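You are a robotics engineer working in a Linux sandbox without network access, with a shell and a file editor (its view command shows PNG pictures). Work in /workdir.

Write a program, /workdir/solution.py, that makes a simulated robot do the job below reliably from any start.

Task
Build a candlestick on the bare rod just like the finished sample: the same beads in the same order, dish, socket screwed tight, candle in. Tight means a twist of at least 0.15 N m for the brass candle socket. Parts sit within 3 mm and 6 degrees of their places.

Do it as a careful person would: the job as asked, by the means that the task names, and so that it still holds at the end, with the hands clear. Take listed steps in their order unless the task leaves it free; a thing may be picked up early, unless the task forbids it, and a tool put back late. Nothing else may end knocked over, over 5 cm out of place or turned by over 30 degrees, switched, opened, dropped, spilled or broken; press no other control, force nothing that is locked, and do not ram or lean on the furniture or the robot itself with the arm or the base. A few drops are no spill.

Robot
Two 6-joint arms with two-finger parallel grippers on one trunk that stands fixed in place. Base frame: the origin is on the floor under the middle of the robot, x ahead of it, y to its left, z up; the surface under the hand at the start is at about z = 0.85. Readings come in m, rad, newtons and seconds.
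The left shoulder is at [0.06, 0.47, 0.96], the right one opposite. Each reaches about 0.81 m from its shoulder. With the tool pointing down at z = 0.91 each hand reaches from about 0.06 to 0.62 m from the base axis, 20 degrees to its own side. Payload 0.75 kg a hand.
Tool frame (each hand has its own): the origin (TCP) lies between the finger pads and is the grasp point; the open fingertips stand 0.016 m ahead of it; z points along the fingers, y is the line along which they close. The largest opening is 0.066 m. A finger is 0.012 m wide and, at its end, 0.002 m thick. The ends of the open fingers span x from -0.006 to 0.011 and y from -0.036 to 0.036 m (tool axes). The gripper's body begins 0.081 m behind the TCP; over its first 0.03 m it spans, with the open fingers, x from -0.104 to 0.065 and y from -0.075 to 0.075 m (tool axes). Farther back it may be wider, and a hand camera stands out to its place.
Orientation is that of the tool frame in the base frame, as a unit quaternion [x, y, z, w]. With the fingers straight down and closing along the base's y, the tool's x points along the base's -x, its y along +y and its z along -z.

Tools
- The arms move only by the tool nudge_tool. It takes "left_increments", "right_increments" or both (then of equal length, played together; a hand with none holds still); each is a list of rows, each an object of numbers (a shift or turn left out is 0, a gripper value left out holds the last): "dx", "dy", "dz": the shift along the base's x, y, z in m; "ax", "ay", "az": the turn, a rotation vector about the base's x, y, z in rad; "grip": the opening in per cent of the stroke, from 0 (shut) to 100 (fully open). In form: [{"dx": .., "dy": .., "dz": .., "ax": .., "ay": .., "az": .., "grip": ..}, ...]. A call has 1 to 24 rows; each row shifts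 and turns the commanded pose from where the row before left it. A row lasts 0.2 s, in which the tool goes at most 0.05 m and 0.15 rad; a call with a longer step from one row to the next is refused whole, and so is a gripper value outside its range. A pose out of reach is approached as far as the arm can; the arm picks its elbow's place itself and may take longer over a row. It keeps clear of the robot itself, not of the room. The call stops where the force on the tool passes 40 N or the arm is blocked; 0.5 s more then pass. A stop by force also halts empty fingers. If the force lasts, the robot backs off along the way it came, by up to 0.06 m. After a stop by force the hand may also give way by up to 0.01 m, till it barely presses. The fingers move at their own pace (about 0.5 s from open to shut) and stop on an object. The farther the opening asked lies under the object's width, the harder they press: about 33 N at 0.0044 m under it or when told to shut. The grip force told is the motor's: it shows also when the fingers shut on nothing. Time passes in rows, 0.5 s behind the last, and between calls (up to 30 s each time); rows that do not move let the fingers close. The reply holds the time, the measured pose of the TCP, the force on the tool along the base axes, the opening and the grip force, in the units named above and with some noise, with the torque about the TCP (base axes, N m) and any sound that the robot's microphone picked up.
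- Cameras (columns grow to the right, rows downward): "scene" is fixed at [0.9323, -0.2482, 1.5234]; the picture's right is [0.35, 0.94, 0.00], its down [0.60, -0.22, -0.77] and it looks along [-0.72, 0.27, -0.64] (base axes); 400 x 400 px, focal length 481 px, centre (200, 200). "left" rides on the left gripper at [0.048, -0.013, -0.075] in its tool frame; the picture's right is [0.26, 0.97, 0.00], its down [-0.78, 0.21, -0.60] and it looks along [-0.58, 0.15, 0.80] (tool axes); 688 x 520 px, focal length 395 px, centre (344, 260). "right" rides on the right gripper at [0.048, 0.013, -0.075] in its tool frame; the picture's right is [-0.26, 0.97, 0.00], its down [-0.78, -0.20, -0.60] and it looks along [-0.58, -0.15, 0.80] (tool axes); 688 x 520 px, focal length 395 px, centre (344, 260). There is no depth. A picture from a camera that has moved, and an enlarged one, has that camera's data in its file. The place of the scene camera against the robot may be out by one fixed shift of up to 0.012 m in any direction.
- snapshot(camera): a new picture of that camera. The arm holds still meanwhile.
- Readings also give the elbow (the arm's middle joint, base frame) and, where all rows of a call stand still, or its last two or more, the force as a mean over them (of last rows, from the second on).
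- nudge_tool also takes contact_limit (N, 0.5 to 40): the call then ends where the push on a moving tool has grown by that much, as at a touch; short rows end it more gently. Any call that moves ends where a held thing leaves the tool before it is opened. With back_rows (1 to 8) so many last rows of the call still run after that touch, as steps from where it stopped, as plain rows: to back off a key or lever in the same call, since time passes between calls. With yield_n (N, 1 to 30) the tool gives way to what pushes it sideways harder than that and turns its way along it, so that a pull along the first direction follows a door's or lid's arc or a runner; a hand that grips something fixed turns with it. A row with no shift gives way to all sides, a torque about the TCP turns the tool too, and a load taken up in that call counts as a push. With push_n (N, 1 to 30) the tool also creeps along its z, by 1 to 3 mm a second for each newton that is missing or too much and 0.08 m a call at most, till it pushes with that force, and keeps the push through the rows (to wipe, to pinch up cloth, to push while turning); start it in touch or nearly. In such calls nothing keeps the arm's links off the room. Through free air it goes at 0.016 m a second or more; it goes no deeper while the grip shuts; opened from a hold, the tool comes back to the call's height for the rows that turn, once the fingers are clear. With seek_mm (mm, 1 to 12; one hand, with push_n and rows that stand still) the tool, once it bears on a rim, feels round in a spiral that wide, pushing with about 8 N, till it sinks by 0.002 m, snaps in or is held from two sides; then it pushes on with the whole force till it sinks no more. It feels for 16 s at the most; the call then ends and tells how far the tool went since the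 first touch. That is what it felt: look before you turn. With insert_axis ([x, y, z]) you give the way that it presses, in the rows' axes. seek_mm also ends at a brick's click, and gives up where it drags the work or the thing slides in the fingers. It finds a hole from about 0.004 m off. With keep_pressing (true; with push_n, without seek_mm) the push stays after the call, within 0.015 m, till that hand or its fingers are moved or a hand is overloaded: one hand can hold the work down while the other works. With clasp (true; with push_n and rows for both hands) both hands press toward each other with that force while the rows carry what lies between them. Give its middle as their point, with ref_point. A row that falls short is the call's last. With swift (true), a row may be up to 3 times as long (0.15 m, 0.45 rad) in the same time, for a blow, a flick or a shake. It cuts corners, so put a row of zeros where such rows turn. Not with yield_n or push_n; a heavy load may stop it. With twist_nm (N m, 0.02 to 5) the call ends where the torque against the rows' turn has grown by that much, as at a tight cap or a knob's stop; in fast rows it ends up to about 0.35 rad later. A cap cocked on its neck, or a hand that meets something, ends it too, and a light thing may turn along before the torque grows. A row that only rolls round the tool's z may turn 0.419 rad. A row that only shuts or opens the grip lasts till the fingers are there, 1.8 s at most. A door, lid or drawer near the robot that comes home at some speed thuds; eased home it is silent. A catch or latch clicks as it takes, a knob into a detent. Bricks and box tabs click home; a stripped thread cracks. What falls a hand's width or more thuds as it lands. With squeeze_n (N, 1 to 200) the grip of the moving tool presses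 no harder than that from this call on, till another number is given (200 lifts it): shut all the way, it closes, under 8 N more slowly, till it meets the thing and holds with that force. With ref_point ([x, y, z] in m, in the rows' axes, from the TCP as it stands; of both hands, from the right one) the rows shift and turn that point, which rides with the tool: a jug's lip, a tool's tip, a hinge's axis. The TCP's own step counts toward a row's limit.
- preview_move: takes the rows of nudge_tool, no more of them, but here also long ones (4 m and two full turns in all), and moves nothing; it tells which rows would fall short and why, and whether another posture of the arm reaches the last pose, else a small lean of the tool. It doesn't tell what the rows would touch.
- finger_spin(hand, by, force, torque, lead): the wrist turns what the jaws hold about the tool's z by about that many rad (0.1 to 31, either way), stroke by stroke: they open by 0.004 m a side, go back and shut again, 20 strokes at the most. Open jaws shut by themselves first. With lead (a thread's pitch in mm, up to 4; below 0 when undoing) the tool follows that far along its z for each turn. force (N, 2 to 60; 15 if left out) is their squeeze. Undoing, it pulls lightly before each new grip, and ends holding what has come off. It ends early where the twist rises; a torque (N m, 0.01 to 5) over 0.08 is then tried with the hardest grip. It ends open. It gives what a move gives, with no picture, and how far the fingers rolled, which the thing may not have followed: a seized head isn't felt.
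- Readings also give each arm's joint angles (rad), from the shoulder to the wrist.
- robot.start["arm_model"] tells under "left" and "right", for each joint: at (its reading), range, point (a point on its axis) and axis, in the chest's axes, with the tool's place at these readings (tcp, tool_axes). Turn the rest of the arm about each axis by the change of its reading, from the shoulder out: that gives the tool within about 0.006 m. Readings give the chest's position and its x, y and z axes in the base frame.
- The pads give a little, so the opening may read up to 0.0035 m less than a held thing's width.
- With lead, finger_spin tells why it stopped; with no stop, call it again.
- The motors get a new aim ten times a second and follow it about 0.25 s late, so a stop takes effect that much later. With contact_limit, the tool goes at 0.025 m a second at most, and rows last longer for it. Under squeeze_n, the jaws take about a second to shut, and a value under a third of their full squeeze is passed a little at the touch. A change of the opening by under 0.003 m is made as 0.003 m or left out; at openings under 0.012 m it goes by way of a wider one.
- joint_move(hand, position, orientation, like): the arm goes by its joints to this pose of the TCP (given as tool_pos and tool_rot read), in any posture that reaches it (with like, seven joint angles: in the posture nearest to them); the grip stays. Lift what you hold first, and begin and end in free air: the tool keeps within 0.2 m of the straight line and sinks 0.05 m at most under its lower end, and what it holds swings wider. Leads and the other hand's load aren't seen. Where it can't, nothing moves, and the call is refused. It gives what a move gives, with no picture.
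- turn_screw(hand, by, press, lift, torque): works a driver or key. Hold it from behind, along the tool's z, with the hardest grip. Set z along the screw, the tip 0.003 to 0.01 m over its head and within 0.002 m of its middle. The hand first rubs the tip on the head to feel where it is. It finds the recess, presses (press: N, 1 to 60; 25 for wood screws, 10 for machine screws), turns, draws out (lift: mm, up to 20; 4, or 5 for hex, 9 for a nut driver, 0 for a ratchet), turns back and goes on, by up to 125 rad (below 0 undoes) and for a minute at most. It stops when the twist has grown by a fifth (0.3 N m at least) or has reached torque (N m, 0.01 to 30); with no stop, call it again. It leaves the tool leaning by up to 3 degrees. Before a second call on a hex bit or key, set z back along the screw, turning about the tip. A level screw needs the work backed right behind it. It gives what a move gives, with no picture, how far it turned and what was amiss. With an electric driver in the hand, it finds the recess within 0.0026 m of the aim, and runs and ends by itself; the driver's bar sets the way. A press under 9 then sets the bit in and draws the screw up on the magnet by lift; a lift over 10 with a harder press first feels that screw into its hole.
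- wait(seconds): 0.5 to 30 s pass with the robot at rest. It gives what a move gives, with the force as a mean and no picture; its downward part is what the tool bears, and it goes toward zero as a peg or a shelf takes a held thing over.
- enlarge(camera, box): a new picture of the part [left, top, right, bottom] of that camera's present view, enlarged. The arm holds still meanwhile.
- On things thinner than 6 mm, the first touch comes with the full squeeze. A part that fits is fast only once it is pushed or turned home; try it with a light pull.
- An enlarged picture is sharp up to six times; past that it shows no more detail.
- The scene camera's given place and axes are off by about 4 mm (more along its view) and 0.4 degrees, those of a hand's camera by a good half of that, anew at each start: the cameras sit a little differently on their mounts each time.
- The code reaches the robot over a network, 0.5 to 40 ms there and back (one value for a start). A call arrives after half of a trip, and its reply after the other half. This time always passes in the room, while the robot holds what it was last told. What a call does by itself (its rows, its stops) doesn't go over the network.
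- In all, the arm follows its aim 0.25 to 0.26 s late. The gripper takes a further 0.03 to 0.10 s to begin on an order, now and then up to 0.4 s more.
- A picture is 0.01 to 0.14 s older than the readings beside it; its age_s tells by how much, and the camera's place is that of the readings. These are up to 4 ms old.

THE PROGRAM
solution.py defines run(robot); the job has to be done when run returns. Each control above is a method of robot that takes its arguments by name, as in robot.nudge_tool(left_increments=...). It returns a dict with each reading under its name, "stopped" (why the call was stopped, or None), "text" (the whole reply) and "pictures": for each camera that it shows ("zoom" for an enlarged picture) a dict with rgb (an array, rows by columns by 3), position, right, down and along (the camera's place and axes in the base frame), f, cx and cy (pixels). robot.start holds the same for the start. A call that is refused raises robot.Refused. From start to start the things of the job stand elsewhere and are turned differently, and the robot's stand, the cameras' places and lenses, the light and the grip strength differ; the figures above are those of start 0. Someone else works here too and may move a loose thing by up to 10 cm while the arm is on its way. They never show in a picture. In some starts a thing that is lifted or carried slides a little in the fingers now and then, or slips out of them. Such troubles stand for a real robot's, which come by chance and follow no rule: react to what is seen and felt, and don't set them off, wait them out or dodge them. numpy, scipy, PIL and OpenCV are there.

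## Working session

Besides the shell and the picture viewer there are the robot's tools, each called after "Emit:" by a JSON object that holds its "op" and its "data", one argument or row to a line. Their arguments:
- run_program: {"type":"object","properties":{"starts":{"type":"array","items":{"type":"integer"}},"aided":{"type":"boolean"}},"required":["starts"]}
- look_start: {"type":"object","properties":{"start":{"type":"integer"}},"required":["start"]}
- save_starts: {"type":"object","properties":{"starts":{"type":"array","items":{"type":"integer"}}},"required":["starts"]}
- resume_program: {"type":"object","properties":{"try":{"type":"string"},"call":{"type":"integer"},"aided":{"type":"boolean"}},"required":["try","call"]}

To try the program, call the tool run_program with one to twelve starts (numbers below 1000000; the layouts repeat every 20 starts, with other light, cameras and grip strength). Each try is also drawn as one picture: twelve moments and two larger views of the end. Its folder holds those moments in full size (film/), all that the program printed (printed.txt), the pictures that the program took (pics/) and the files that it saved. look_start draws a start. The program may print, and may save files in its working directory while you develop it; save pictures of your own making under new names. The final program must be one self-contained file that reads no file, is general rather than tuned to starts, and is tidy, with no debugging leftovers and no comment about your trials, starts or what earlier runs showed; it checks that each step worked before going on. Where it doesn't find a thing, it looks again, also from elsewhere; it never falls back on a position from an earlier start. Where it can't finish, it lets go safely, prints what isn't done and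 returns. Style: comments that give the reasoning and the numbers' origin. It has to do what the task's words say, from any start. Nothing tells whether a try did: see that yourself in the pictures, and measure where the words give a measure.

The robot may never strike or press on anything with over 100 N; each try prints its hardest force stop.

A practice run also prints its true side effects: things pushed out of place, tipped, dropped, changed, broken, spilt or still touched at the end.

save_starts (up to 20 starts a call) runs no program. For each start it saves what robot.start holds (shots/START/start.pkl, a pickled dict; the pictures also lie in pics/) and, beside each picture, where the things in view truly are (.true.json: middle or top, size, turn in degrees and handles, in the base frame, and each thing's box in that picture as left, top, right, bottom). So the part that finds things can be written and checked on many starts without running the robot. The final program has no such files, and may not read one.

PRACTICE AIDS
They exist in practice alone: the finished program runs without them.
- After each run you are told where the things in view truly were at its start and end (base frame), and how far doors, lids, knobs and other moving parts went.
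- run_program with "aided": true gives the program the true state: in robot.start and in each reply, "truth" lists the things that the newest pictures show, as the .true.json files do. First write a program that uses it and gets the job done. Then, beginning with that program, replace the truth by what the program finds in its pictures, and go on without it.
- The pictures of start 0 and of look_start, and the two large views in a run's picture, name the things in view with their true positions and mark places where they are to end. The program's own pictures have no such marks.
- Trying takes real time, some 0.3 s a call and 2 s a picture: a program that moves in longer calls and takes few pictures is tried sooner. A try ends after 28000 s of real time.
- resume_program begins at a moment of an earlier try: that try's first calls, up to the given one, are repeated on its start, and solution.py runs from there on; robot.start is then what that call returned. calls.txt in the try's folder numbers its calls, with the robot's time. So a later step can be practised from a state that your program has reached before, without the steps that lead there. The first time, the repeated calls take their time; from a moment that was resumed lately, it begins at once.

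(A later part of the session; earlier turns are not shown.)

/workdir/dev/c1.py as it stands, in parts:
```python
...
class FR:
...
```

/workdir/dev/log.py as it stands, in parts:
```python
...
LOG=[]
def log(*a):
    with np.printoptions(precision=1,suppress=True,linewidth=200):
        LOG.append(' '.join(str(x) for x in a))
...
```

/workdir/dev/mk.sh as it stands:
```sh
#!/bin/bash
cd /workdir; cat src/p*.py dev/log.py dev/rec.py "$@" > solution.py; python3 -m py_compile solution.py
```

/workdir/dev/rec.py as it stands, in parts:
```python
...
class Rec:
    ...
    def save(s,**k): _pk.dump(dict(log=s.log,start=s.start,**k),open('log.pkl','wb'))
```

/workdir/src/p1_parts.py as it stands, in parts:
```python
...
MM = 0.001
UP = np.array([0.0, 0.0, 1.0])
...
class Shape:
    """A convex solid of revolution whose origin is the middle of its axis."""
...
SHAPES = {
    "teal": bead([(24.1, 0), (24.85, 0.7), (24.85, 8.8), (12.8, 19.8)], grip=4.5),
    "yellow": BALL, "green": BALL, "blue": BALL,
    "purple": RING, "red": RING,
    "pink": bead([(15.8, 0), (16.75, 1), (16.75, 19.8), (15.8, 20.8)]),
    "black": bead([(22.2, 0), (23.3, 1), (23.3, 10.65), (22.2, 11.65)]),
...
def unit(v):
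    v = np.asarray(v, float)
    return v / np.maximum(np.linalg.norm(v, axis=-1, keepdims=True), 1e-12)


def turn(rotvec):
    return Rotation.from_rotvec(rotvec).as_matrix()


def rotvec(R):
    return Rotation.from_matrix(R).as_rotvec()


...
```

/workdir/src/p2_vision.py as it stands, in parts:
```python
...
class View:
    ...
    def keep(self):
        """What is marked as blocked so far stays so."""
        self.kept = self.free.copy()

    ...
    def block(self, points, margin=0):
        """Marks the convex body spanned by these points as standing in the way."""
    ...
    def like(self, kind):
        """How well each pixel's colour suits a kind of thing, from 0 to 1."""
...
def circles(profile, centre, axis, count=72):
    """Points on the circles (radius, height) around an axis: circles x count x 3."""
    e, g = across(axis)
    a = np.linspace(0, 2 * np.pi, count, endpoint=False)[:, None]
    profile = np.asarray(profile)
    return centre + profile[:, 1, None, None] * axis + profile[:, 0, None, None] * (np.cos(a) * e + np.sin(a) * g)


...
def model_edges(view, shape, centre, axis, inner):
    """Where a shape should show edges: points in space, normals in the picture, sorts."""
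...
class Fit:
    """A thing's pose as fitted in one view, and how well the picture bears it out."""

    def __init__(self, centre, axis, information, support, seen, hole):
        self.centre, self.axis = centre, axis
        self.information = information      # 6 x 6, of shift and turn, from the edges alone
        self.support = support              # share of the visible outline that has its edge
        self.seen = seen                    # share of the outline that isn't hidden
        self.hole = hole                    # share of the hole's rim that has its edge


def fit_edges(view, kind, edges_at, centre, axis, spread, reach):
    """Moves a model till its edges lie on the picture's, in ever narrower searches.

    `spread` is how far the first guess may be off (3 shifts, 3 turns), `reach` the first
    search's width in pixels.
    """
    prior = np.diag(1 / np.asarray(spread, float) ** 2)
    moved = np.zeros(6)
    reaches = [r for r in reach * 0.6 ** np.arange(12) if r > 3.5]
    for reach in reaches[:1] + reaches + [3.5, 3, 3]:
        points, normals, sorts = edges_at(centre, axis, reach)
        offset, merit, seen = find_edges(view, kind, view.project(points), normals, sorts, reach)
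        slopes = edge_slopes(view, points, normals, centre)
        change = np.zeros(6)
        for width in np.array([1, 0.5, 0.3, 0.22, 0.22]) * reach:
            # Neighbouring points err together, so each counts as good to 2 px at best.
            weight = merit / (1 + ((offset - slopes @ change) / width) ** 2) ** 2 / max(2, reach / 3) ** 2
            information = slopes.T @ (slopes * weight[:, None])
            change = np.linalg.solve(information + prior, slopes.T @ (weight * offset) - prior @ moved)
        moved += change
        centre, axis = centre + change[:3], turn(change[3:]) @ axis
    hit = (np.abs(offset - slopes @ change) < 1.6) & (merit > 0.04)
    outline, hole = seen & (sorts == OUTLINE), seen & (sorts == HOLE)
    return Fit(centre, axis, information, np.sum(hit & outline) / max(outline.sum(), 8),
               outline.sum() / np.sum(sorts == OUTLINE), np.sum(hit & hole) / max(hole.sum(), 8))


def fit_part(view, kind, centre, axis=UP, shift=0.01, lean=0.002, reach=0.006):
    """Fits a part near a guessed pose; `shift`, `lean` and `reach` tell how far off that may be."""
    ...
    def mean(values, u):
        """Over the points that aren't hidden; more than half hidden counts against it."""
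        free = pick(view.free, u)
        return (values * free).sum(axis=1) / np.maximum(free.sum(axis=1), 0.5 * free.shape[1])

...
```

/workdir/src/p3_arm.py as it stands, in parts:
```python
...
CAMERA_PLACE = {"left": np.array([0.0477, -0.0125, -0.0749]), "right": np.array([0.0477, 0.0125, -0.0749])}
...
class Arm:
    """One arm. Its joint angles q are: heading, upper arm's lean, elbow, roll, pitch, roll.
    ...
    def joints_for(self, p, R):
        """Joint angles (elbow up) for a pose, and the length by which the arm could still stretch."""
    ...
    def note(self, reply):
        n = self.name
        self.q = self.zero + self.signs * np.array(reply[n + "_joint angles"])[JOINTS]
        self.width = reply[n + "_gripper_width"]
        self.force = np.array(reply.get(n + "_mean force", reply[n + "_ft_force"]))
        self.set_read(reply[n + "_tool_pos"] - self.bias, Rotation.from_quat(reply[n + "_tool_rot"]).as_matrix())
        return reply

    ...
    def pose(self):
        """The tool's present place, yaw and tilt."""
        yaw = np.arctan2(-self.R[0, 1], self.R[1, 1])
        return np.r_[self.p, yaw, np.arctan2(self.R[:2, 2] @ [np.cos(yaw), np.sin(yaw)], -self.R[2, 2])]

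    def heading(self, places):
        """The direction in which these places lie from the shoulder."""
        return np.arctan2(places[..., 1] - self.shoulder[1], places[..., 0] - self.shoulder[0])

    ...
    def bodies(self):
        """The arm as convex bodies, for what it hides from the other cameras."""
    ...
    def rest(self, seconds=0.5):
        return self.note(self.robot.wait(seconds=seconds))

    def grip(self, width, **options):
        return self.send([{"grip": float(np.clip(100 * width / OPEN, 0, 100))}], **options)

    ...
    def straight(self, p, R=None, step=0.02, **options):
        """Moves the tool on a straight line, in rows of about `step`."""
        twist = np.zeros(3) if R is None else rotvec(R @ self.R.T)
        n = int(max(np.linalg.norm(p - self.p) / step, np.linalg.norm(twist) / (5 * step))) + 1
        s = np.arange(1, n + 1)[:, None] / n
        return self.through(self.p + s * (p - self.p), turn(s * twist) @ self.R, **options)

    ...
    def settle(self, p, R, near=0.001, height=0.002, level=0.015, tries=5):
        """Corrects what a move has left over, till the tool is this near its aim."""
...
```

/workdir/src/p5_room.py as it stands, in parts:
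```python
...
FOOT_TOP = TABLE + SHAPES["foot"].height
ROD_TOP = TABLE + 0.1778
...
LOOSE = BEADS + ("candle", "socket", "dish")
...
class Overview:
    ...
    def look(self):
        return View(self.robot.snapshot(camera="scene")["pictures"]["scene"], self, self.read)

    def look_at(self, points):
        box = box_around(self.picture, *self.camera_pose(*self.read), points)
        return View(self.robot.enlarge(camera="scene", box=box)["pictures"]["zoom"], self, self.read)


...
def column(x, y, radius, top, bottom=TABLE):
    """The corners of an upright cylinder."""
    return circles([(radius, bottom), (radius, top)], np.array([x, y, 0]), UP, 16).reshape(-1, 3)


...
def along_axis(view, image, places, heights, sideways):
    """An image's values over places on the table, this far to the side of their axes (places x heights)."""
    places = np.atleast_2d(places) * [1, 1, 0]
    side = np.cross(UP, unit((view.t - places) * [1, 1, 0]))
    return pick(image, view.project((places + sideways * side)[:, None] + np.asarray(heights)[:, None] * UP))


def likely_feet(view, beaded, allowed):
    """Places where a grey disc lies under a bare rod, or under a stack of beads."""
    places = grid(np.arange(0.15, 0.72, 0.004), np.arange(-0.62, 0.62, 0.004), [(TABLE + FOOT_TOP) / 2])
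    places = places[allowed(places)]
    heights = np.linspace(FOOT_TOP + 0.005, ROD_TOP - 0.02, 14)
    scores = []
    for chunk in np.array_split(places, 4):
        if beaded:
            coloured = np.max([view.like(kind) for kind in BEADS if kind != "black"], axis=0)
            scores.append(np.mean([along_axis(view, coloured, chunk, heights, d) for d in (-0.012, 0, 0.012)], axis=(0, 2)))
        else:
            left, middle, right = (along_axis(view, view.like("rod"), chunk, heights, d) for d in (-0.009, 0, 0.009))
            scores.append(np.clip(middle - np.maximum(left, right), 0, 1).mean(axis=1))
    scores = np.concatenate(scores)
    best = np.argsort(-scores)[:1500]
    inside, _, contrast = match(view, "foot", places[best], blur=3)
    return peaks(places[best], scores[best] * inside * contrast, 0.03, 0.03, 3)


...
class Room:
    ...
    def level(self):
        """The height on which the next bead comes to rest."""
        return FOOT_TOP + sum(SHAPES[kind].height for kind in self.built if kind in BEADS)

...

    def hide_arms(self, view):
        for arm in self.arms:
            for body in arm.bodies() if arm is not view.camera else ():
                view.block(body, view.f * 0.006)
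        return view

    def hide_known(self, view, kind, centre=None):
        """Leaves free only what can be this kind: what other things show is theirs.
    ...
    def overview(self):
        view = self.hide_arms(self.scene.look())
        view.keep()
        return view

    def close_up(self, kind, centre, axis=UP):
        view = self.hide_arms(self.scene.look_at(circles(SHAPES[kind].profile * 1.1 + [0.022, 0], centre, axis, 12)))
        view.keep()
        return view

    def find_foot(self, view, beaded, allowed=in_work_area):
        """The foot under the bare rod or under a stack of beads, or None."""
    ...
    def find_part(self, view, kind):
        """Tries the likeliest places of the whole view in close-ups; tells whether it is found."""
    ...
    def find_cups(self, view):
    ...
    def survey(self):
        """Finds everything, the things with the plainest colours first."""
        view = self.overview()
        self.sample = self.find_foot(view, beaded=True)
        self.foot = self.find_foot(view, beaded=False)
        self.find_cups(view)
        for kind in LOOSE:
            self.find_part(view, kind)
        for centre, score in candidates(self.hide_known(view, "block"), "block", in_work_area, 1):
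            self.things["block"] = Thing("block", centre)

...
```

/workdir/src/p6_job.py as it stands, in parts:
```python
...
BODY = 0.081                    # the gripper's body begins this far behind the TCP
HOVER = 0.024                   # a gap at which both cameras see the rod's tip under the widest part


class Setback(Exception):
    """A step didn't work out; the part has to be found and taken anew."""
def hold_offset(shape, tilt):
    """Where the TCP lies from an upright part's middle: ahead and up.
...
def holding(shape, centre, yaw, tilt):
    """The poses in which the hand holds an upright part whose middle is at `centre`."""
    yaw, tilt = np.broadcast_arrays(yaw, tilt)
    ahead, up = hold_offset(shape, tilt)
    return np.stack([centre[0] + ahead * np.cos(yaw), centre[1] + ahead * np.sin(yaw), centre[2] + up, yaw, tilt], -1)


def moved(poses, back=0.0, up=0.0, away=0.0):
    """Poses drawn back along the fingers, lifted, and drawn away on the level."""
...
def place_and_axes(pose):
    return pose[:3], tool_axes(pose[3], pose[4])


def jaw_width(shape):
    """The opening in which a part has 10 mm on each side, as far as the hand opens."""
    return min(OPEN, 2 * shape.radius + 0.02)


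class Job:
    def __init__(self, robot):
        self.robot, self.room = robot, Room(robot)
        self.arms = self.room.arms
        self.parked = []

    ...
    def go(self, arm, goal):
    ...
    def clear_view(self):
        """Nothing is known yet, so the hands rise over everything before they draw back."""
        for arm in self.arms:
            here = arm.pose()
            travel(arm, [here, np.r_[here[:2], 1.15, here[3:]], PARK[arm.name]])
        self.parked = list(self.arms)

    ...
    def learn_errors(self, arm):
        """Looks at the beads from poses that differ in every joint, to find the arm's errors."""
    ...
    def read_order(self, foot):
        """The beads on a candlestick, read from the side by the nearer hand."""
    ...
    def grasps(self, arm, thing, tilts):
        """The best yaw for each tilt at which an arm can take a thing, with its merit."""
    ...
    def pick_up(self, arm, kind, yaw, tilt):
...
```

View /workdir/dev/m.png

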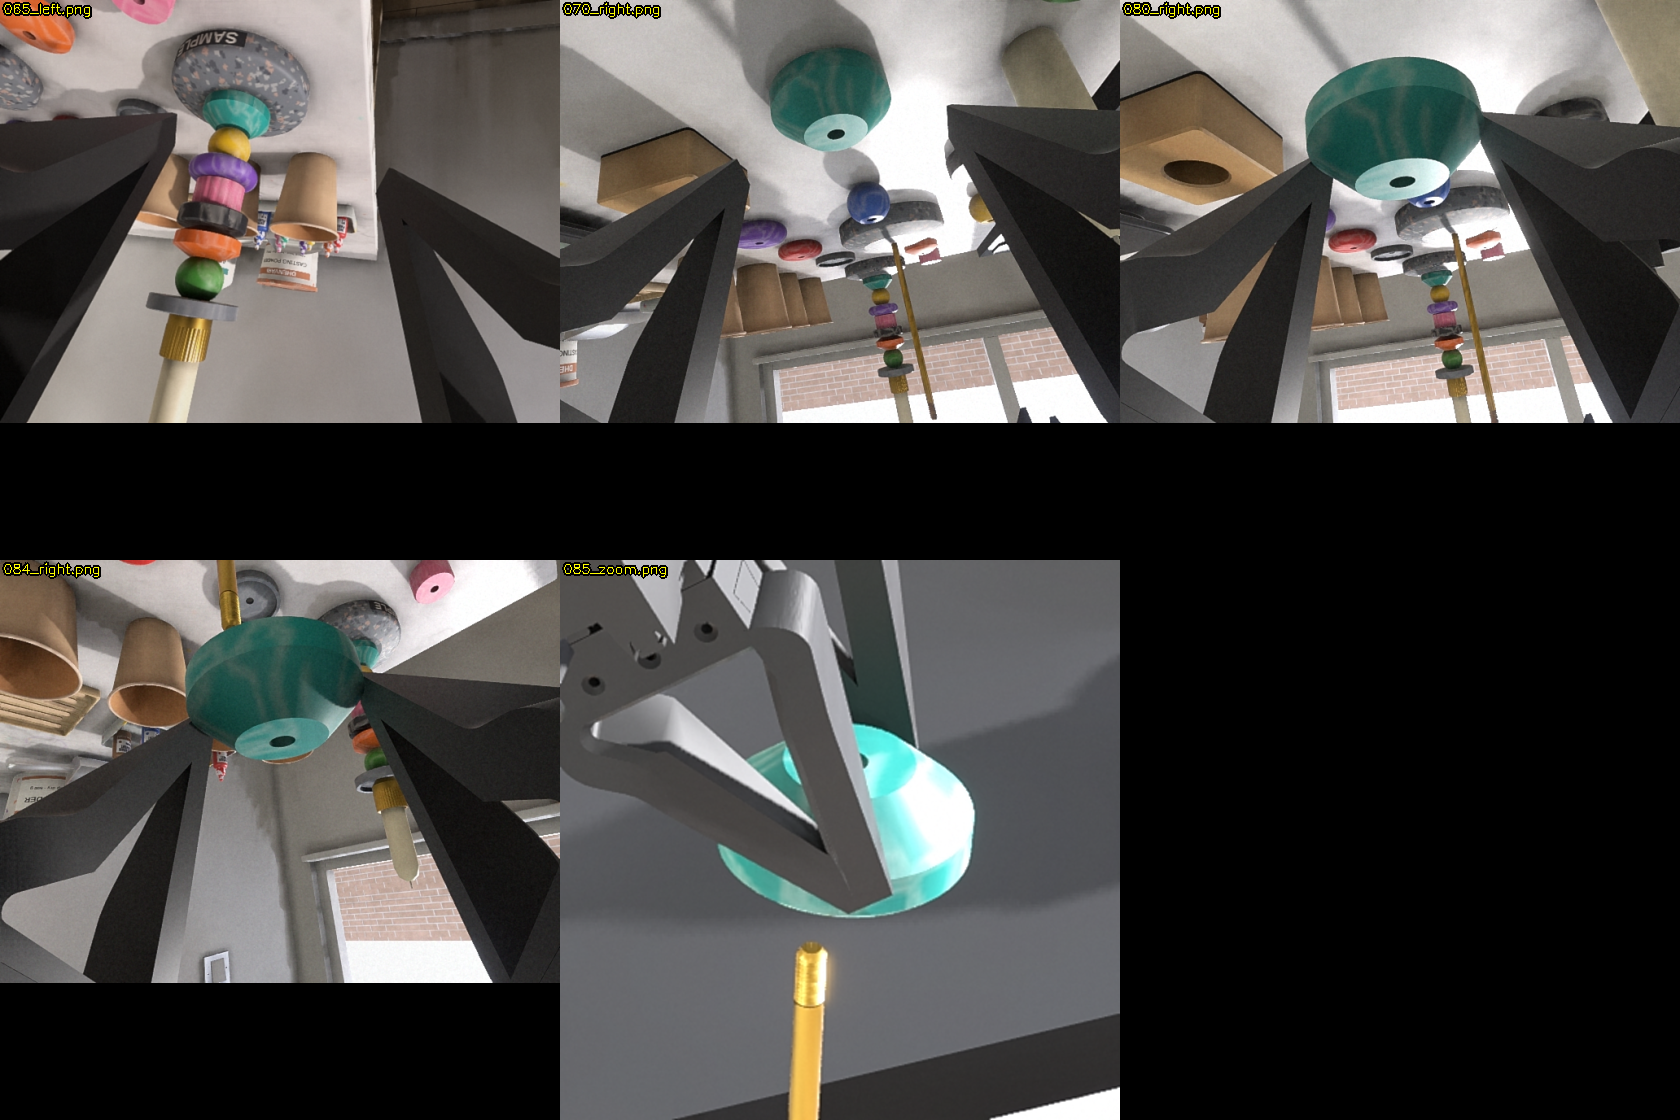

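```bash
cd /workdir; tail -8 runs/011_start0/calls.txt | cut -c1-150; python3 - <<'E'
s=open('src/p5_room.py').read()
s=s.replace('''def likely_feet(''','''def rod_likeness(view, places, heights, beside):
    """How much each place looks like having a thin brass rod over it."""
    left, middle, right = (np.mean([along_axis(view, view.like("rod"), places, heights, d + e) for e in (-0.001, 0, 0.001)], axis=0)
                           for d in (-beside, 0, beside))
    return np.clip(middle - np.maximum(left, right), 0, 1).mean(axis=1)


def fit_rod(view, xy, bottom):
    """Fits the rod's bare part, from a height up; the fit's centre is the tip."""
    length = (ROD_TOP - bottom) / MM
    shape = Shape([(3, 0), (3, length - 1.2), (1.9, length)])
    tip = np.r_[xy[:2], ROD_TOP]
    shifts = np.arange(-0.008, 0.008, 0.0003)
    places = tip + shifts[:, None] * unit(np.cross(UP, tip - view.t))
    likeness = rod_likeness(view, places, np.linspace(bottom, ROD_TOP, 20), 0.0045)
    tip = places[np.argmax(np.convolve(likeness, np.ones(7), "same") * np.exp(-(shifts / 0.012) ** 2) - np.abs(shifts))]

    def edges_at(centre, axis, reach):
        points, normals, sorts = model_edges(view, shape, centre - shape.height / 2 * axis, axis, inner=False)
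        real = (centre - points) @ axis < shape.height - 0.0005     # its lower end is no edge
        return points[real], normals[real], sorts[real]

    return fit_edges(view, "rod", edges_at, tip, UP, [0.0015] * 3 + [0.006] * 3, 0.0022 * view.f / view.depth(tip))


def likely_feet(''')
s=s.replace('''            left, middle, right = (along_axis(view, view.like("rod"), chunk, heights, d) for d in (-0.009, 0, 0.009))
            scores.append(np.clip(middle - np.maximum(left, right), 0, 1).mean(axis=1))
''','''            scores.append(rod_likeness(view, chunk, heights, 0.009))
''')
s=s.replace('''    def hide_arms(self, view):
        for arm in self.arms:
            for body in arm.bodies() if arm is not view.camera else ():
                view.block(body, view.f * 0.006)
        return view
''','''    def hide_arms(self, view):
        for arm in self.arms:
            for body in arm.bodies():
                view.block(body, view.f * (0.0015 if arm.calibrated else 0.006))
        view.keep()
        return view
''')
s=s.replace('''        view = self.hide_arms(self.scene.look())
        view.keep()
        return view
''','''        return self.hide_arms(self.scene.look())
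''')
s=s.replace('''        view = self.hide_arms(self.scene.look_at(circles(SHAPES[kind].profile * 1.1 + [0.022, 0], centre, axis, 12)))
        view.keep()
        return view
''','''        return self.hide_arms(self.scene.look_at(circles(SHAPES[kind].profile * 1.1 + [0.022, 0], centre, axis, 12)))
''')
s=s.replace('''        view = self.overview()
        self.sample = self.find_foot(view, beaded=True)
        self.foot = self.find_foot(view, beaded=False)
        self.find_cups(view)
        for kind in LOOSE:
            self.find_part(view, kind)
''','''        view = self.overview()
        self.sample = self.find_foot(view, beaded=True)
        self.foot = self.find_foot(view, beaded=False)
        self.find_cups(view)
        for kind in LOOSE:
            if kind not in self.things:
                self.find_part(view, kind)
''')
open('src/p5_room.py','w').write(s)

s=open('src/p2_vision.py').read()
s=s.replace('''    def __init__(self, centre, axis, information, support, seen, hole):
        self.centre, self.axis = centre, axis
        self.information = information      # 6 x 6, of shift and turn, from the edges alone
''','''    def __init__(self, centre, axis, doubt, support, seen, hole):
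        self.centre, self.axis = centre, axis
        self.doubt = doubt                  # the covariance of its shift and turn, 6 x 6
''')
s=s.replace('''    return Fit(centre, axis, information, np.sum''','''    # What the edges can't tell: the model's size is good to 0.7 %, its shape to 0.1 mm and 5 mrad.
    doubt = np.linalg.inv(information + prior) + np.diag([1e-4 ** 2] * 3 + [0.005 ** 2] * 3)
    doubt[:3, :3] += 0.007 ** 2 * np.outer(centre - view.t, centre - view.t)
    return Fit(centre, axis, doubt, np.sum''')
s+='''

def fuse(values, doubts):
    """The mean of some measurements, each weighted by the inverse of its covariance."""
    weights = np.linalg.inv(doubts)
    return np.linalg.solve(weights.sum(axis=0), np.einsum("nij,nj->i", weights, values))
'''
open('src/p2_vision.py','w').write(s)

s=open('src/p6_job.py').read()
s=s.replace('''HOVER = 0.024                   # a gap at which both cameras see the rod's tip under the widest part
''','')
s=s.replace('''def jaw_width(shape):''','''def hover_gap(shape, tilt):
    """The gap under a held part at which both cameras see the rod's tip 8 mm clear of it."""
    ahead, up = hold_offset(shape, tilt)
    x, _, z = CAMERA_PLACE["left"]
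    behind, above = x * np.cos(tilt) - z * np.sin(tilt) - ahead, up - x * np.sin(tilt) - z * np.cos(tilt)
    r, height = shape.profile.T
    hidden = np.max((above - height) * behind / (behind - r)) - above - shape.height / 2
    return 0.008 + max(hidden, np.max(0.85 * r - height) - shape.height / 2)    # the fixed camera looks down at 40 degrees


def jaw_width(shape):''')
s+='''
    # --- putting on the rod

    def fit_load(self, arm, view, shift=0.006, lean=0.12):
        """The held part's pose in a view. The fingers hide none of it from their own camera."""
        if view.camera is arm:
            view.free[:] = 1
        return fit_part(view, arm.load.kind, arm.p + arm.R @ arm.load.centre, arm.R @ arm.load.axis, shift, lean, shift)

    def aim(self, arm):
        """Measures the held part against the rod's tip, and returns where that is for this arm.

        Each camera sees both, so its own errors drop out; one supplies the depth that the other lacks.
        """
        room, load = self.room, arm.load
        arm.rest()
        view = arm.look()
        part = self.fit_load(arm, view)
        load.centre, load.axis = arm.R.T @ (part.centre - arm.p), arm.R.T @ part.axis
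        bottom = max(ROD_TOP - 0.04, room.level() + 0.006)
        view.block(arm.p + load.points() @ arm.R.T, 3)
        rod = fit_rod(view, room.foot.centre, bottom)
        pairs = [(part, rod)]
        view = room.hide_arms(room.scene.look_at(column(*rod.centre[:2], 0.03, part.centre[2] + 0.02, FOOT_TOP)))
        part = self.fit_load(arm, view, 0.002, 0.03)
        view.block(arm.p + load.points() @ arm.R.T, 3)
        pairs.append((part, fit_rod(view, rod.centre, bottom)))
        for a, b in pairs: log("   part sup %.2f seen %.2f hole %.2f" % (a.support, a.seen, a.hole), a.axis[:2] * 1e3, np.sqrt(np.diag(a.doubt)) * 1e3, "rod sup %.2f seen %.2f" % (b.support, b.seen), (b.centre - np.r_[room.foot.centre[:2], ROD_TOP]) * 1e3, np.sqrt(np.diag(b.doubt))[:3] * 1e3, "d", (a.centre - b.centre) * 1e3)  #DEV
        offset = fuse([a.centre - b.centre for a, b in pairs], [(a.doubt + b.doubt)[:3, :3] for a, b in pairs])
        log("   offset", offset * 1e3, "load", load.centre * 1e3, load.axis * 1e3)  #DEV
        return pairs[0][0].centre - offset

    def carrying(self, arm, centre):
        """The tool's pose at which its load is upright with its middle at `centre`."""
        R = turn(np.cross(arm.R @ arm.load.axis, UP)) @ arm.R
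        return centre - R @ arm.load.centre, R

    def lower(self, arm, tip, depth, near=None):
        """Brings the load's underside this far below the tip; returns how far it stays over that."""
        p, R = self.carrying(arm, tip + (arm.load.shape.height / 2 - depth) * UP)
        arm.straight(p, R, step=0.004)
        e = (arm.p - p) * 1e3, rotvec(arm.R @ R.T) * 1e3; n = self.robot.n  #DEV
        if near:
            arm.settle(p, R, near=near, height=0.002)
        log("   depth %.0f" % (depth * 1e3), *e, "->", self.robot.n - n, (arm.p - p) * 1e3, arm.force)  #DEV
        return arm.p[2] - p[2]

    def thread(self, arm, yaw, tilt):
        room, shape, kind = self.room, arm.load.shape, arm.load.kind
        gap = hover_gap(shape, tilt)
        tip = np.r_[room.foot.centre[:2], ROD_TOP]
        self.go(arm, holding(shape, tip + (gap + 0.012 + shape.height / 2) * UP, yaw, tilt))
        self.lower(arm, tip, -gap, 0.002)
        tip = self.aim(arm)
        self.lower(arm, tip, -0.012)
        self.lower(arm, tip, -0.003, 0.0004)
        arm.look()  #DEV
        if self.lower(arm, tip, 0.008) > 0.004:
            raise Setback("it doesn't go on")
        arm.look()  #DEV
        deepest = (BODY - 0.012) / np.cos(tilt) + hold_offset(shape, tilt)[1] + shape.height / 2
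        last = min(deepest, ROD_TOP - room.level() - 0.002)
        for depth in np.linspace(0.008, last, int((last - 0.008) / 0.018) + 2)[1:]:
            self.lower(arm, tip, depth)
        arm.look()  #DEV
        arm.grip(jaw_width(shape))
        arm.load = None
        room.built.append(kind)
        arm.straight(*place_and_axes(moved(arm.pose(), away=0.05)), step=0.01)
        arm.rest()
        arm.look()
'''
open('src/p6_job.py','w').write(s)
E
cat > dev/e8.py <<'E'
def run(robot):
    import traceback
    robot=Rec(robot)
    try:
        job=Job(robot); room=job.room
        job.clear_view(); room.survey()
        for a in job.arms[::-1]: job.learn_errors(a)
        room.survey()
        order=job.read_order(room.sample)
        for k,t in dict(room.things,foot=room.foot,sample=room.sample).items():
            if k in robot.truth: log(k,t.centre*1e3,(t.centre-robot.truth[k]['centre'])[:2]*1e3)
        for k in order+['dish']:
            t=room.things[k]; G=[(job.grasps(a,t,[0.6]).get(0.6),a) for a in job.arms]
            g,a=max([x for x in G if x[0]],key=lambda x:x[0][0])
            job.pick_up(a,k,g[1],0.6)
            job.thread(a,a.heading(room.foot.centre),0.6)
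            log('calls',robot.n,robot.clock,robot.truth['foot']['centre'],robot.truth[k]['centre'])
    except Exception: log(traceback.format_exc()); print('EXC')
    finally:
        robot.save(); open('log.txt','w').write('\n'.join(LOG))
E
bash dev/mk.sh dev/e8.py
```

```text
65 80.3 s nudge_tool
66 81.3 s wait
67 82.8 s nudge_tool
68 82.8 s snapshot
69 87.9 s nudge_tool
70 89.0 s wait
71 89.0 s snapshot
72 89.0 s enlarge
```

Emit:
{"op": "run_program", "data": {
  "starts": [0],
  "aided": true
}}

```text
start 0: the program ran to its end; ended at 146 s after 123 calls; force stops 0; side effects: bead yellow is still touched; bead yellow does not stay where it was left; picture: runs/012_start0/film.png
truly, at the start (base frame, m): candlestick foot middle [0.35, 0.022, 0.939], turned -86.0 degrees; teal cone bead middle [0.351, -0.186, 0.86], turned -40.0 degrees; yellow ball bead middle [0.26, 0.008, 0.863], turned 159.0 degrees; purple ring bead middle [0.457, -0.054, 0.857], turned -79.0 degrees; pink drum bead middle [0.312, 0.238, 0.861], turned -4.0 degrees; black disc bead middle [0.275, -0.088, 0.856], turned -93.0 degrees; orange spindle bead middle [0.323, 0.142, 0.86], turned -43.0 degrees; green ball bead middle [0.275, -0.231, 0.863], turned -159.0 degrees; grey drip dish middle [0.441, 0.135, 0.855], turned -88.0 degrees; cream candle middle [0.27, -0.177, 0.89], turned 46.0 degrees; brass candle socket middle [0.375, -0.306, 0.865], turned 119.0 degrees; finished sample candlestick middle [0.405, 0.256, 0.98], turned -83.0 degrees; blue ball bead middle [0.356, -0.08, 0.863], turned -90.0 degrees; clean paper cup middle [0.54, 0.285, 0.892], turned -95.0 degrees; candle block middle [0.438, -0.17, 0.862], turned -90.0 degrees; clean paper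 cup middle [0.55, 0.19, 0.892], turned -40.0 degrees
truly, at the end (base frame, m): candlestick foot middle [0.35, 0.022, 0.939], turned -86.0 degrees; teal cone bead middle [0.35, 0.022, 0.884], turned -75.0 degrees; yellow ball bead middle [0.35, 0.023, 1.038], turned 134.0 degrees; purple ring bead middle [0.457, -0.054, 0.857], turned -79.0 degrees; pink drum bead middle [0.312, 0.238, 0.861], turned -4.0 degrees; black disc bead middle [0.275, -0.088, 0.856], turned -93.0 degrees; orange spindle bead middle [0.323, 0.142, 0.86], turned -43.0 degrees; green ball bead middle [0.275, -0.231, 0.863], turned -159.0 degrees; grey drip dish middle [0.441, 0.135, 0.855], turned -88.0 degrees; cream candle middle [0.27, -0.177, 0.89], turned 46.0 degrees; brass candle socket middle [0.375, -0.306, 0.865], turned 119.0 degrees; blue ball bead middle [0.356, -0.08, 0.863], turned -90.0 degrees; red ring bead middle [0.452, 0.03, 0.857], turned -90.0 degrees; clean paper cup middle [0.55, 0.0, 0.892], turned -80.0 degrees; clean paper cup middle [0.54, 0.095, 0.892], turned -125.0 degrees; finished sample candlestick middle [0.405, 0.256, 0.98], turned -83.0 degrees
truly, parts that move: scale tare button slides from 0 (shut) to 2 (open) mm: -0 at the start, -0 to -0 on the way, -0 at the end
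EXC
```

```bash
cd /workdir; cat runs/012_start0/log.txt | grep -v "find\|^cal "
```

```text
order ['teal', 'yellow', 'purple', 'pink', 'black', 'orange', 'green']
teal [ 353.7 -187.5  859.9] [ 2.7 -1.5]
green [ 277.4 -231.4  863. ] [ 2.4 -0.4]
blue [358.5 -81.1 863. ] [ 2.5 -1.1]
purple [460.  -55.1 857.4] [ 3.  -1.1]
red [454.9  28.6 857.4] [ 2.9 -1.4]
pink [315.1 236.9 860.3] [ 3.1 -1.1]
orange [326.2 140.2 859.7] [ 3.2 -1.8]
yellow [262.6   6.9 863. ] [ 2.6 -1.1]
black [277.4 -89.  855.8] [ 2.4 -1. ]
candle [ 272.3 -177.9  890. ] [ 2.3 -0.9]
socket [ 377.5 -307.1  865.4] [ 2.5 -1.1]
dish [443.2 133.9 854.1] [ 2.2 -1.1]
block [ 440.8 -170.2  862. ] [ 2.8 -0.2]
foot [353.1  20.9 861. ] [ 3.1 -1.1]
sample [408. 254. 861.] [ 3. -2.]
pick teal right yaw 1.67 tilt 0.60 [ 353.8 -187.7  859.9] [-0.4  0.7 -0. ] 6 miss 0.74
   at [0.3 0.4 0.1] [ 0.7 -3.5  8.5] -> 0 [0.3 0.4 0.1] [ 0.7 -3.5  8.5]
   at [-1.6 -1.  -0.9] [-3.3 -4.1  0.5] -> 2 [ 1.4 -0.1 -0.4] [12.2 -7.3 -9.8]
   at [-0.  -0.8 -0. ] [-2.8  0.5  0.2] -> 0 [-0.  -0.8 -0. ] [-2.8  0.5  0.2]
   width 48.8 of 49.7 [-4.  -1.6  0.9]
   depth -31 [ 1.4  0.2 -4.4] [-7.8  4.  -8.1] -> 1 [-0.  -0.   0.4] [5.3 7.9 2.3]
   part sup 0.98 seen 1.00 hole 1.00 [3.1 5.3] [ 0.4  0.5  0.4 12.3 11.5 88.3] rod sup 1.00 seen 0.60 [-1.1  0.3 -0.4] [0.7 0.9 1.2] d [ 0.8 -1.1 41.3]
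   part sup 1.00 seen 0.39 hole 0.00 [14.1 -3.6] [ 4.3  2.   3.4 24.9 22.5 30.3] rod sup 0.97 seen 1.00 [-0.3  0.4 -0.8] [4.2 1.9 3.6] d [ 0.8 -0.6 41.2]
   offset [ 1.  -0.8 41.1] load [ 5.4 -0.1  8.3] [-566.8    1.8 -823.8]
   depth -12 [-1.2  1.5  1.5] [-4.8  3.1  1.1] -> 0 [-1.2  1.5  1.5] [4.7 7.3 2.8]
   depth -3 [ 0.4 -1.4 -0.8] [ 3.8  0.7 -0.5] -> 2 [-0.2  0.2  0.1] [3.8 5.1 0.1]
   depth 8 [ 0.1 -0.9  3.8] [ 5.6 -6.2 -0.8] -> 0 [ 0.1 -0.9  3.8] [-0.4  0.7  1.7]
   depth 24 [-0.9 -1.   0.5] [-4.7 -8.5  5.3] -> 0 [-0.9 -1.   0.5] [1.7 2.2 1.7]
   depth 40 [ 0.4 -0.8 -2. ] [-0.9  6.8 -4.5] -> 0 [ 0.4 -0.8 -2. ] [0.8 2.  1.4]
   depth 56 [-0.  -0.3  1.3] [ 4.8 -1.5 -2.4] -> 0 [-0.  -0.3  1.3] [1.3 0.2 3.3]
   depth 72 [ 0.4  0.1 -0.2] [ 3.8 -0.  -0.2] -> 0 [ 0.4  0.1 -0.2] [1.1 0.6 2.5]
   depth 88 [ 0.1 -0.6  1.1] [-5.  -5.1 -1.1] -> 0 [ 0.1 -0.6  1.1] [1.5 1.7 3.1]
   depth 104 [ 0.4 -1.1  0.4] [ 0.2 -0.8  4.3] -> 0 [ 0.4 -1.1  0.4] [1.1 2.2 2.8]
calls 96 110.9 [0.35, 0.022, 0.939] [0.35, 0.022, 0.884]
pick yellow left yaw -0.56 tilt 0.60 [262.8   6.5 863. ] [ 0.3 -0.3 -0. ] 3 miss 0.7
   at [ 0.2  2.3 -1.3] [ 0.6 -1.6 -0.3] -> 1 [ 1.3 -0.  -0.8] [-0.8 -3.8 -4.9]
   at [-0.4  0.2 -0.1] [-0.7  3.2  1.4] -> 0 [-0.4  0.2 -0.1] [-0.7  3.2  1.4]
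   at [-0.5  0.   0.7] [-1.3  3.3  3.3] -> 0 [-0.5  0.   0.7] [-1.3  3.3  3.3]
   width 29.7 of 30.6 [-1.4  5.3  0.6]
   depth -15 [ 0.1 -0.  -2.2] [10.5 -5.6 -7.6] -> 1 [-0.6  1.1 -1.1] [ 3.6 -5.1  0.9]
   part sup 0.97 seen 1.00 hole 1.00 [ 3.8 -2.7] [  0.4   0.5   0.4  21.6  20.3 105. ] rod sup 1.00 seen 0.92 [ 0.  -0.6 -0.5] [0.8 0.9 1.1] d [-1.8  2.1 28.2]
   part sup 0.72 seen 0.45 hole 0.71 [-1.1 -0. ] [ 4.3  2.   3.4 27.9 28.7 30.4] rod sup 0.91 seen 1.00 [ 0.4 -0.1 -0.1] [4.2 1.9 3.6] d [-1.5  1.2 27. ]
   offset [-1.1  1.2 27.3] load [ 7.9 -0.3  8.9] [-569.5   -7.4 -821.9]
   depth -12 [0.1 0.3 3.2] [-2.6 -0.2 -0.7] -> 0 [0.1 0.3 3.2] [ 1.  -1.   2.3]
   depth -3 [ 0.   0.5 -0.4] [-3.  -2.2 -1. ] -> 5 [-0.4 -0.3 -0.5] [ 1.6 -2.9 -1.5]
   depth 8 [0.2 1.  4.8] [-6.7 -6.7  5.5] -> 0 [0.2 1.  4.8] [ 0.8 -1.6  2.8]
Traceback (most recent call last):
  File "solution.py", line 1468, in run
    job.thread(a,a.heading(room.foot.centre),0.6)
    ~~~~~~~~~~^^^^^^^^^^^^^^^^^^^^^^^^^^^^^^^^^^^
  File "solution.py", line 1408, in thread
    raise Setback("it doesn't go on")
<run_path>.Setback: it doesn't go on
```

```bash
cd /workdir; cat > dev/j1.py <<'E'
exec(open('/workdir/dev/c1.py').read().split("if __name__")[0])
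import sys
np.set_printoptions(precision=1,suppress=True,linewidth=250,formatter={'float':lambda x:'%6.1f'%x})
L=pickle.load(open(sorted(glob.glob('/workdir/runs/'+sys.argv[1]))[-1]+'/log.pkl','rb')); rb=FR(L['start'])
h=sys.argv[2]; a=Arm(rb,h); lo,hi=int(sys.argv[3]),int(sys.argv[4])
p,R=a.read; q0=a.joints_for(p,R)[0]; c0=q0
for e in L['log']:
    rows=e['args'].get(h+'_increments')
    if e['call'] in('snapshot','enlarge'): continue
    if not rows and e['call']!='wait': continue
    for r in rows or []:
        p=p+[r.get(k,0) for k in('dx','dy','dz')]; R=turn([r.get(k,0) for k in('ax','ay','az')])@R
    a.note(e); q=a.joints_for(*a.read)[0]; c=a.joints_for(p,R)[0]
    if lo<=e['n']<=hi: print('%3d %s%2d'%(e['n'],e['call'][0],len(rows or [])),'dc',(c-c0)*1e3,'dq',(q-q0)*1e3,'c-q',(c-q)*1e3,e.get('stopped') or '')
    q0,c0=q,c
E
python3 dev/j1.py 012_start0 right 60 97; python3 dev/j1.py 012_start0 left 97 130
```

```text
 61 n17 dc [ -85.1  667.9  312.8  801.8 -1016.3 -1845.0] dq [ -68.1  646.0  330.8  765.9 -993.2 -1802.3] c-q [   5.8    8.5    7.3   18.4  -39.4  -24.4] 
 62 w 0 dc [   0.0    0.0    0.0    0.0    0.0    0.0] dq [  -0.4    0.0    0.1    1.9   -1.1   -2.1] c-q [   6.2    8.5    7.2   16.5  -38.4  -22.3] 
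 64 n 1 dc [   0.0    0.0    0.0    0.0    0.0    0.0] dq [   0.0    0.2   -1.1   -0.5    0.7    0.8] c-q [   6.2    8.3    8.3   17.0  -39.0  -23.1] 
 65 n 2 dc [  37.5   30.9   -0.2   31.7  -62.0  -23.5] dq [  32.2   31.7   -2.4   28.4  -50.8  -28.9] c-q [  11.5    7.5   10.4   20.4  -50.2  -17.8] 
 66 n 3 dc [  36.8   56.0   18.5   49.1  -62.0  -26.0] dq [  38.1   50.6   12.3   44.8  -69.8  -25.9] c-q [  10.2   13.0   16.6   24.7  -42.5  -17.9] 
 67 n 2 dc [   0.4    0.0   -0.2    9.6   -7.2   12.1] dq [   2.5    2.3    0.0    7.8   -4.3   21.3] c-q [   8.1   10.7   16.5   26.5  -45.3  -27.1] 
 68 n 2 dc [ -10.5    0.2    0.2   12.3    0.3  -34.2] dq [  -8.6    1.5   -0.4   18.1   -0.9  -40.8] c-q [   6.2    9.5   17.0   20.8  -44.1  -20.5] 
 69 n 1 dc [  17.9   17.2  -22.8  -20.3   -0.1   20.6] dq [  12.2   14.5   -9.4  -17.9   -0.2   17.2] c-q [  11.8   12.1    3.7   18.4  -44.0  -17.1] 
 70 n 1 dc [   0.0    0.0    0.0    0.0    0.0    0.0] dq [   3.8    2.5   -3.2   -1.4   -1.9   -0.0] c-q [   8.0    9.6    6.9   19.7  -42.1  -17.1] 
 71 w 0 dc [   0.0    0.0    0.0    0.0    0.0    0.0] dq [  -0.3    0.4   -0.7   -0.2    0.3    0.1] c-q [   8.3    9.2    7.6   20.0  -42.5  -17.1] 
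 72 n 5 dc [  -0.0 -120.0  -42.8  -97.3   96.3  135.0] dq [  -0.3  -78.9  -41.8  -83.5   93.4  120.6] c-q [   8.6  -31.9    6.6    6.3  -39.5   -2.8] 
 73 n18 dc [ 528.8  258.4 -971.9 -817.6  284.9 1678.2] dq [ 527.4  226.9 -967.0 -783.1  254.2 1650.7] c-q [  10.0   -0.4    1.7  -28.2   -8.8   24.8] 
 74 n 2 dc [  -8.6  -60.9   84.6   26.9  -63.8    2.5] dq [  -4.1  -19.3   68.9   16.7  -54.8    8.1] c-q [   5.5  -42.1   17.4  -18.0  -17.9   19.2] 
 75 n 3 dc [  -0.1   -7.5   -0.4    6.6   -0.1  -16.2] dq [  -1.4   -9.7    3.1   10.8   -3.9  -15.2] c-q [   6.8  -39.8   14.0  -22.1  -14.1   18.2] 
 76 w 0 dc [   0.0    0.0    0.0    0.0    0.0    0.0] dq [  -0.0   -0.9    1.4    0.0   -0.5   -0.0] c-q [   6.8  -38.9   12.6  -22.1  -13.7   18.3] 
 79 n 5 dc [   7.9   -8.1   78.7   -1.8  -76.5   11.8] dq [   5.1    0.2   58.4    0.2  -57.5    3.7] c-q [   9.6  -47.2   32.8  -24.1  -32.6   26.4] 
 80 n 3 dc [  -8.9   -6.5   47.3    2.4  -46.7   -9.6] dq [  -6.9  -11.8   59.3    6.9  -56.1   -8.1] c-q [   7.6  -41.9   20.7  -28.6  -23.2   24.9] 
 81 n 2 dc [  -0.1   -0.1    0.2    6.8   -5.8  -12.3] dq [  -1.2   -1.5    2.7    5.4   -2.1  -10.5] c-q [   8.7  -40.4   18.3  -27.2  -26.8   23.0] 
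 82 n 2 dc [  -0.1    0.0    0.1    5.4   -7.2   -7.3] dq [   0.9   -0.4    0.7    4.7   -9.0   -7.5] c-q [   7.7  -40.1   17.6  -26.4  -25.1   23.2] 
 84 n 3 dc [  -0.3   40.0   24.6  -11.3  -16.1    0.1] dq [  -0.3    0.7   21.5   -4.3  -17.6   -0.8] c-q [   7.7   -0.7   20.7  -33.4  -23.6   24.0] 
 86 n 5 dc [   5.6   15.7   41.7   -1.2  -46.3    2.0] dq [   3.0    8.0   49.1   -5.4  -49.5   -3.3] c-q [  10.4    6.9   13.3  -29.2  -20.4   29.4] 
 87 n 5 dc [  -8.9   12.2   36.6   19.5  -48.5   -6.3] dq [  -6.4   14.2   38.6   19.0  -48.1   -6.5] c-q [   7.9    4.8   11.2  -28.7  -20.8   29.6] 
 88 n 4 dc [   8.6    8.1   36.5  -15.8  -48.6   13.0] dq [   3.5    4.1   40.0   -8.3  -53.5    7.5] c-q [  12.9    8.9    7.7  -36.2  -15.9   35.1] 
 89 n 5 dc [  -0.0   16.3   31.5   -1.5  -42.9    2.1] dq [  -0.5   16.5   33.3    2.3  -48.1   -2.2] c-q [  13.4    8.6    5.9  -40.0  -10.7   39.5] 
 90 n 4 dc [  -0.0   14.7   29.9   -6.3  -41.3    2.4] dq [   3.1   13.1   27.8  -14.6  -36.2    9.3] c-q [  10.3   10.2    7.9  -31.8  -15.7   32.6] 
 91 n 5 dc [  -6.6   18.8   30.2   16.2  -50.9  -10.9] dq [  -4.5   16.5   32.9   18.0  -51.3  -18.5] c-q [   8.1   12.5    5.2  -33.7  -15.2   40.1] 
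 93 n 1 dc [   0.0    0.0    0.0    0.0    0.0    0.0] dq [  -0.0    1.5    2.7   -1.8   -1.2    2.2] c-q [   8.1   11.0    2.5  -31.9  -14.1   37.9] 
 94 n 5 dc [  -1.1 -186.9  238.9   -1.9  -86.0    0.6] dq [  -4.2 -149.6  231.4   20.0  -78.6  -17.8] c-q [  11.3  -26.3   10.0  -53.7  -21.5   56.3] 
 95 w 0 dc [   0.0    0.0    0.0    0.0    0.0    0.0] dq [  -0.1   -1.0    2.3    0.2   -1.3   -0.2] c-q [  11.4  -25.3    7.7  -53.9  -20.2   56.6] 
 97 n20 dc [-504.0 -764.4    6.7  -16.5 1350.4  117.1] dq [-510.2 -768.4   -5.9  -55.1 1344.6  155.5] c-q [  17.5  -21.3   20.3  -15.3  -14.4   18.2] 
 98 n19 dc [-722.6  801.6   29.3  678.3 -1160.0 -1029.8] dq [-728.7  791.5   62.9  683.9 -1162.6 -1036.0] c-q [   0.5   16.3  -18.7   -0.5   -6.3   -2.5] 
 99 w 0 dc [   0.0    0.0    0.0    0.0    0.0    0.0] dq [  -0.2   -0.3    0.6    2.7   -2.6   -1.0] c-q [   0.7   16.6  -19.4   -3.2   -3.7   -1.6] 
101 n 1 dc [   0.0    0.0    0.0    0.0    0.0    0.0] dq [   0.5    0.5   -1.8   -3.8   -3.9    4.9] c-q [   0.1   16.1  -17.6    0.6    0.2   -6.4] 
102 n 3 dc [  31.6   46.2  -30.0    7.3  -34.3    8.7] dq [  28.0   42.8  -18.8   15.8  -40.3   -4.9] c-q [   3.8   19.5  -28.7   -8.0    6.2    7.2] 
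103 n 2 dc [   0.0    0.1   -3.3   -0.2   -6.5    7.3] dq [   1.5    4.6   -8.2   -0.5   -1.4    6.9] c-q [   2.3   14.9  -23.8   -7.6    1.1    7.6] 
104 n 3 dc [  21.3   60.5  -25.3   18.9  -35.1  -23.0] dq [  20.6   60.2  -25.2   15.3  -35.4  -16.2] c-q [   3.0   15.1  -23.9   -4.0    1.3    0.8] 
105 n 1 dc [   5.5   16.6   -7.4   10.9   -9.6   -5.4] dq [   5.1   14.9   -8.5    5.1   -7.1   -4.3] c-q [   3.4   16.8  -22.8    1.8   -1.1   -0.2] 
106 n 1 dc [   0.0    0.0    0.0    0.0    0.0    0.0] dq [   1.4    2.8   -3.3    6.6   -6.5   -4.9] c-q [   1.9   14.0  -19.5   -4.9    5.3    4.7] 
107 w 0 dc [   0.0    0.0    0.0    0.0    0.0    0.0] dq [   0.4   -0.2    0.6    0.3   -2.4   -0.7] c-q [   1.6   14.2  -20.1   -5.2    7.7    5.3] 
108 n 5 dc [  -0.0 -101.1  -45.6  -94.7   96.0  119.3] dq [   0.6  -61.3  -44.2  -96.3   90.9  121.4] c-q [   1.0  -25.7  -21.6   -3.5   12.8    3.3] 
109 n15 dc [ 320.8  -83.2 -406.0 -637.0  277.0 1166.1] dq [ 324.8 -112.9 -417.1 -658.2  285.8 1176.6] c-q [  -3.0    4.0  -10.5   17.7    4.0   -7.2] 
110 n 4 dc [  -7.1  -46.4   75.4   22.4  -62.1   -1.3] dq [  -3.9   -8.6   59.3   22.1  -52.2    5.3] c-q [  -6.2  -33.8    5.6   18.0   -5.9  -13.8] 
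111 n 2 dc [  -0.2   -3.5   -0.5    0.8   -1.5  -22.7] dq [  -1.1   -4.9    3.3    3.7    1.3  -25.7] c-q [  -5.4  -32.4    1.9   15.2   -8.8  -10.8] 
112 w 0 dc [   0.0    0.0    0.0    0.0    0.0    0.0] dq [  -0.2   -0.2   -0.4    0.1    0.6   -0.2] c-q [  -5.2  -32.2    2.3   15.0   -9.4  -10.6] 
115 n 1 dc [   0.1   35.9    6.6    2.8  -12.8   -0.0] dq [   0.2    0.0    0.6   -0.3  -10.2    2.2] c-q [  -5.3    3.6    8.3   18.2  -12.0  -12.9] 
116 n 4 dc [   0.0    5.2   34.9    2.4  -36.1   -0.7] dq [  -0.1    0.6   41.8    0.9  -43.8    1.0] c-q [  -5.2    8.2    1.4   19.6   -4.3  -14.5] 
117 n 2 dc [   0.0    2.6    0.1   -7.5   -1.9    6.8] dq [  -1.5    1.2    2.4   -2.0   -4.8    2.1] c-q [  -3.7    9.6   -0.9   14.2   -1.4   -9.8] 
118 n 2 dc [  -0.0    0.1   -0.1   11.5    0.2  -13.4] dq [   0.2    1.6    2.1    9.3   -2.5   -8.1] c-q [  -3.9    8.1   -3.0   16.4    1.4  -15.1] 
119 n 3 dc [   0.0   -0.0    0.0  -10.7   -0.1    7.6] dq [   0.2    3.1   -0.1   -4.6    4.2    1.1] c-q [  -4.1    5.0   -2.9   10.3   -2.9   -8.6] 
120 n 3 dc [  -0.1  -38.9   -1.8   -0.6   -4.2    2.0] dq [  -0.5   -0.3   -0.7   -4.7   -0.6    3.2] c-q [  -3.7  -33.7   -4.0   14.4   -6.5   -9.9] 
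121 n 3 dc [  -0.0   -5.4   -0.4   11.6   -2.6   -9.7] dq [   1.8   -6.7    0.1   -3.7   -3.9    5.2] c-q [  -5.5  -32.4   -4.5   29.7   -5.2  -24.7] 
123 n 3 dc [   0.0   40.9   24.4    0.3  -17.8   -0.5] dq [  -1.1   -1.0   20.8   11.8  -20.3  -10.8] c-q [  -4.3    9.5   -0.8   18.2   -2.7  -14.4] 
```

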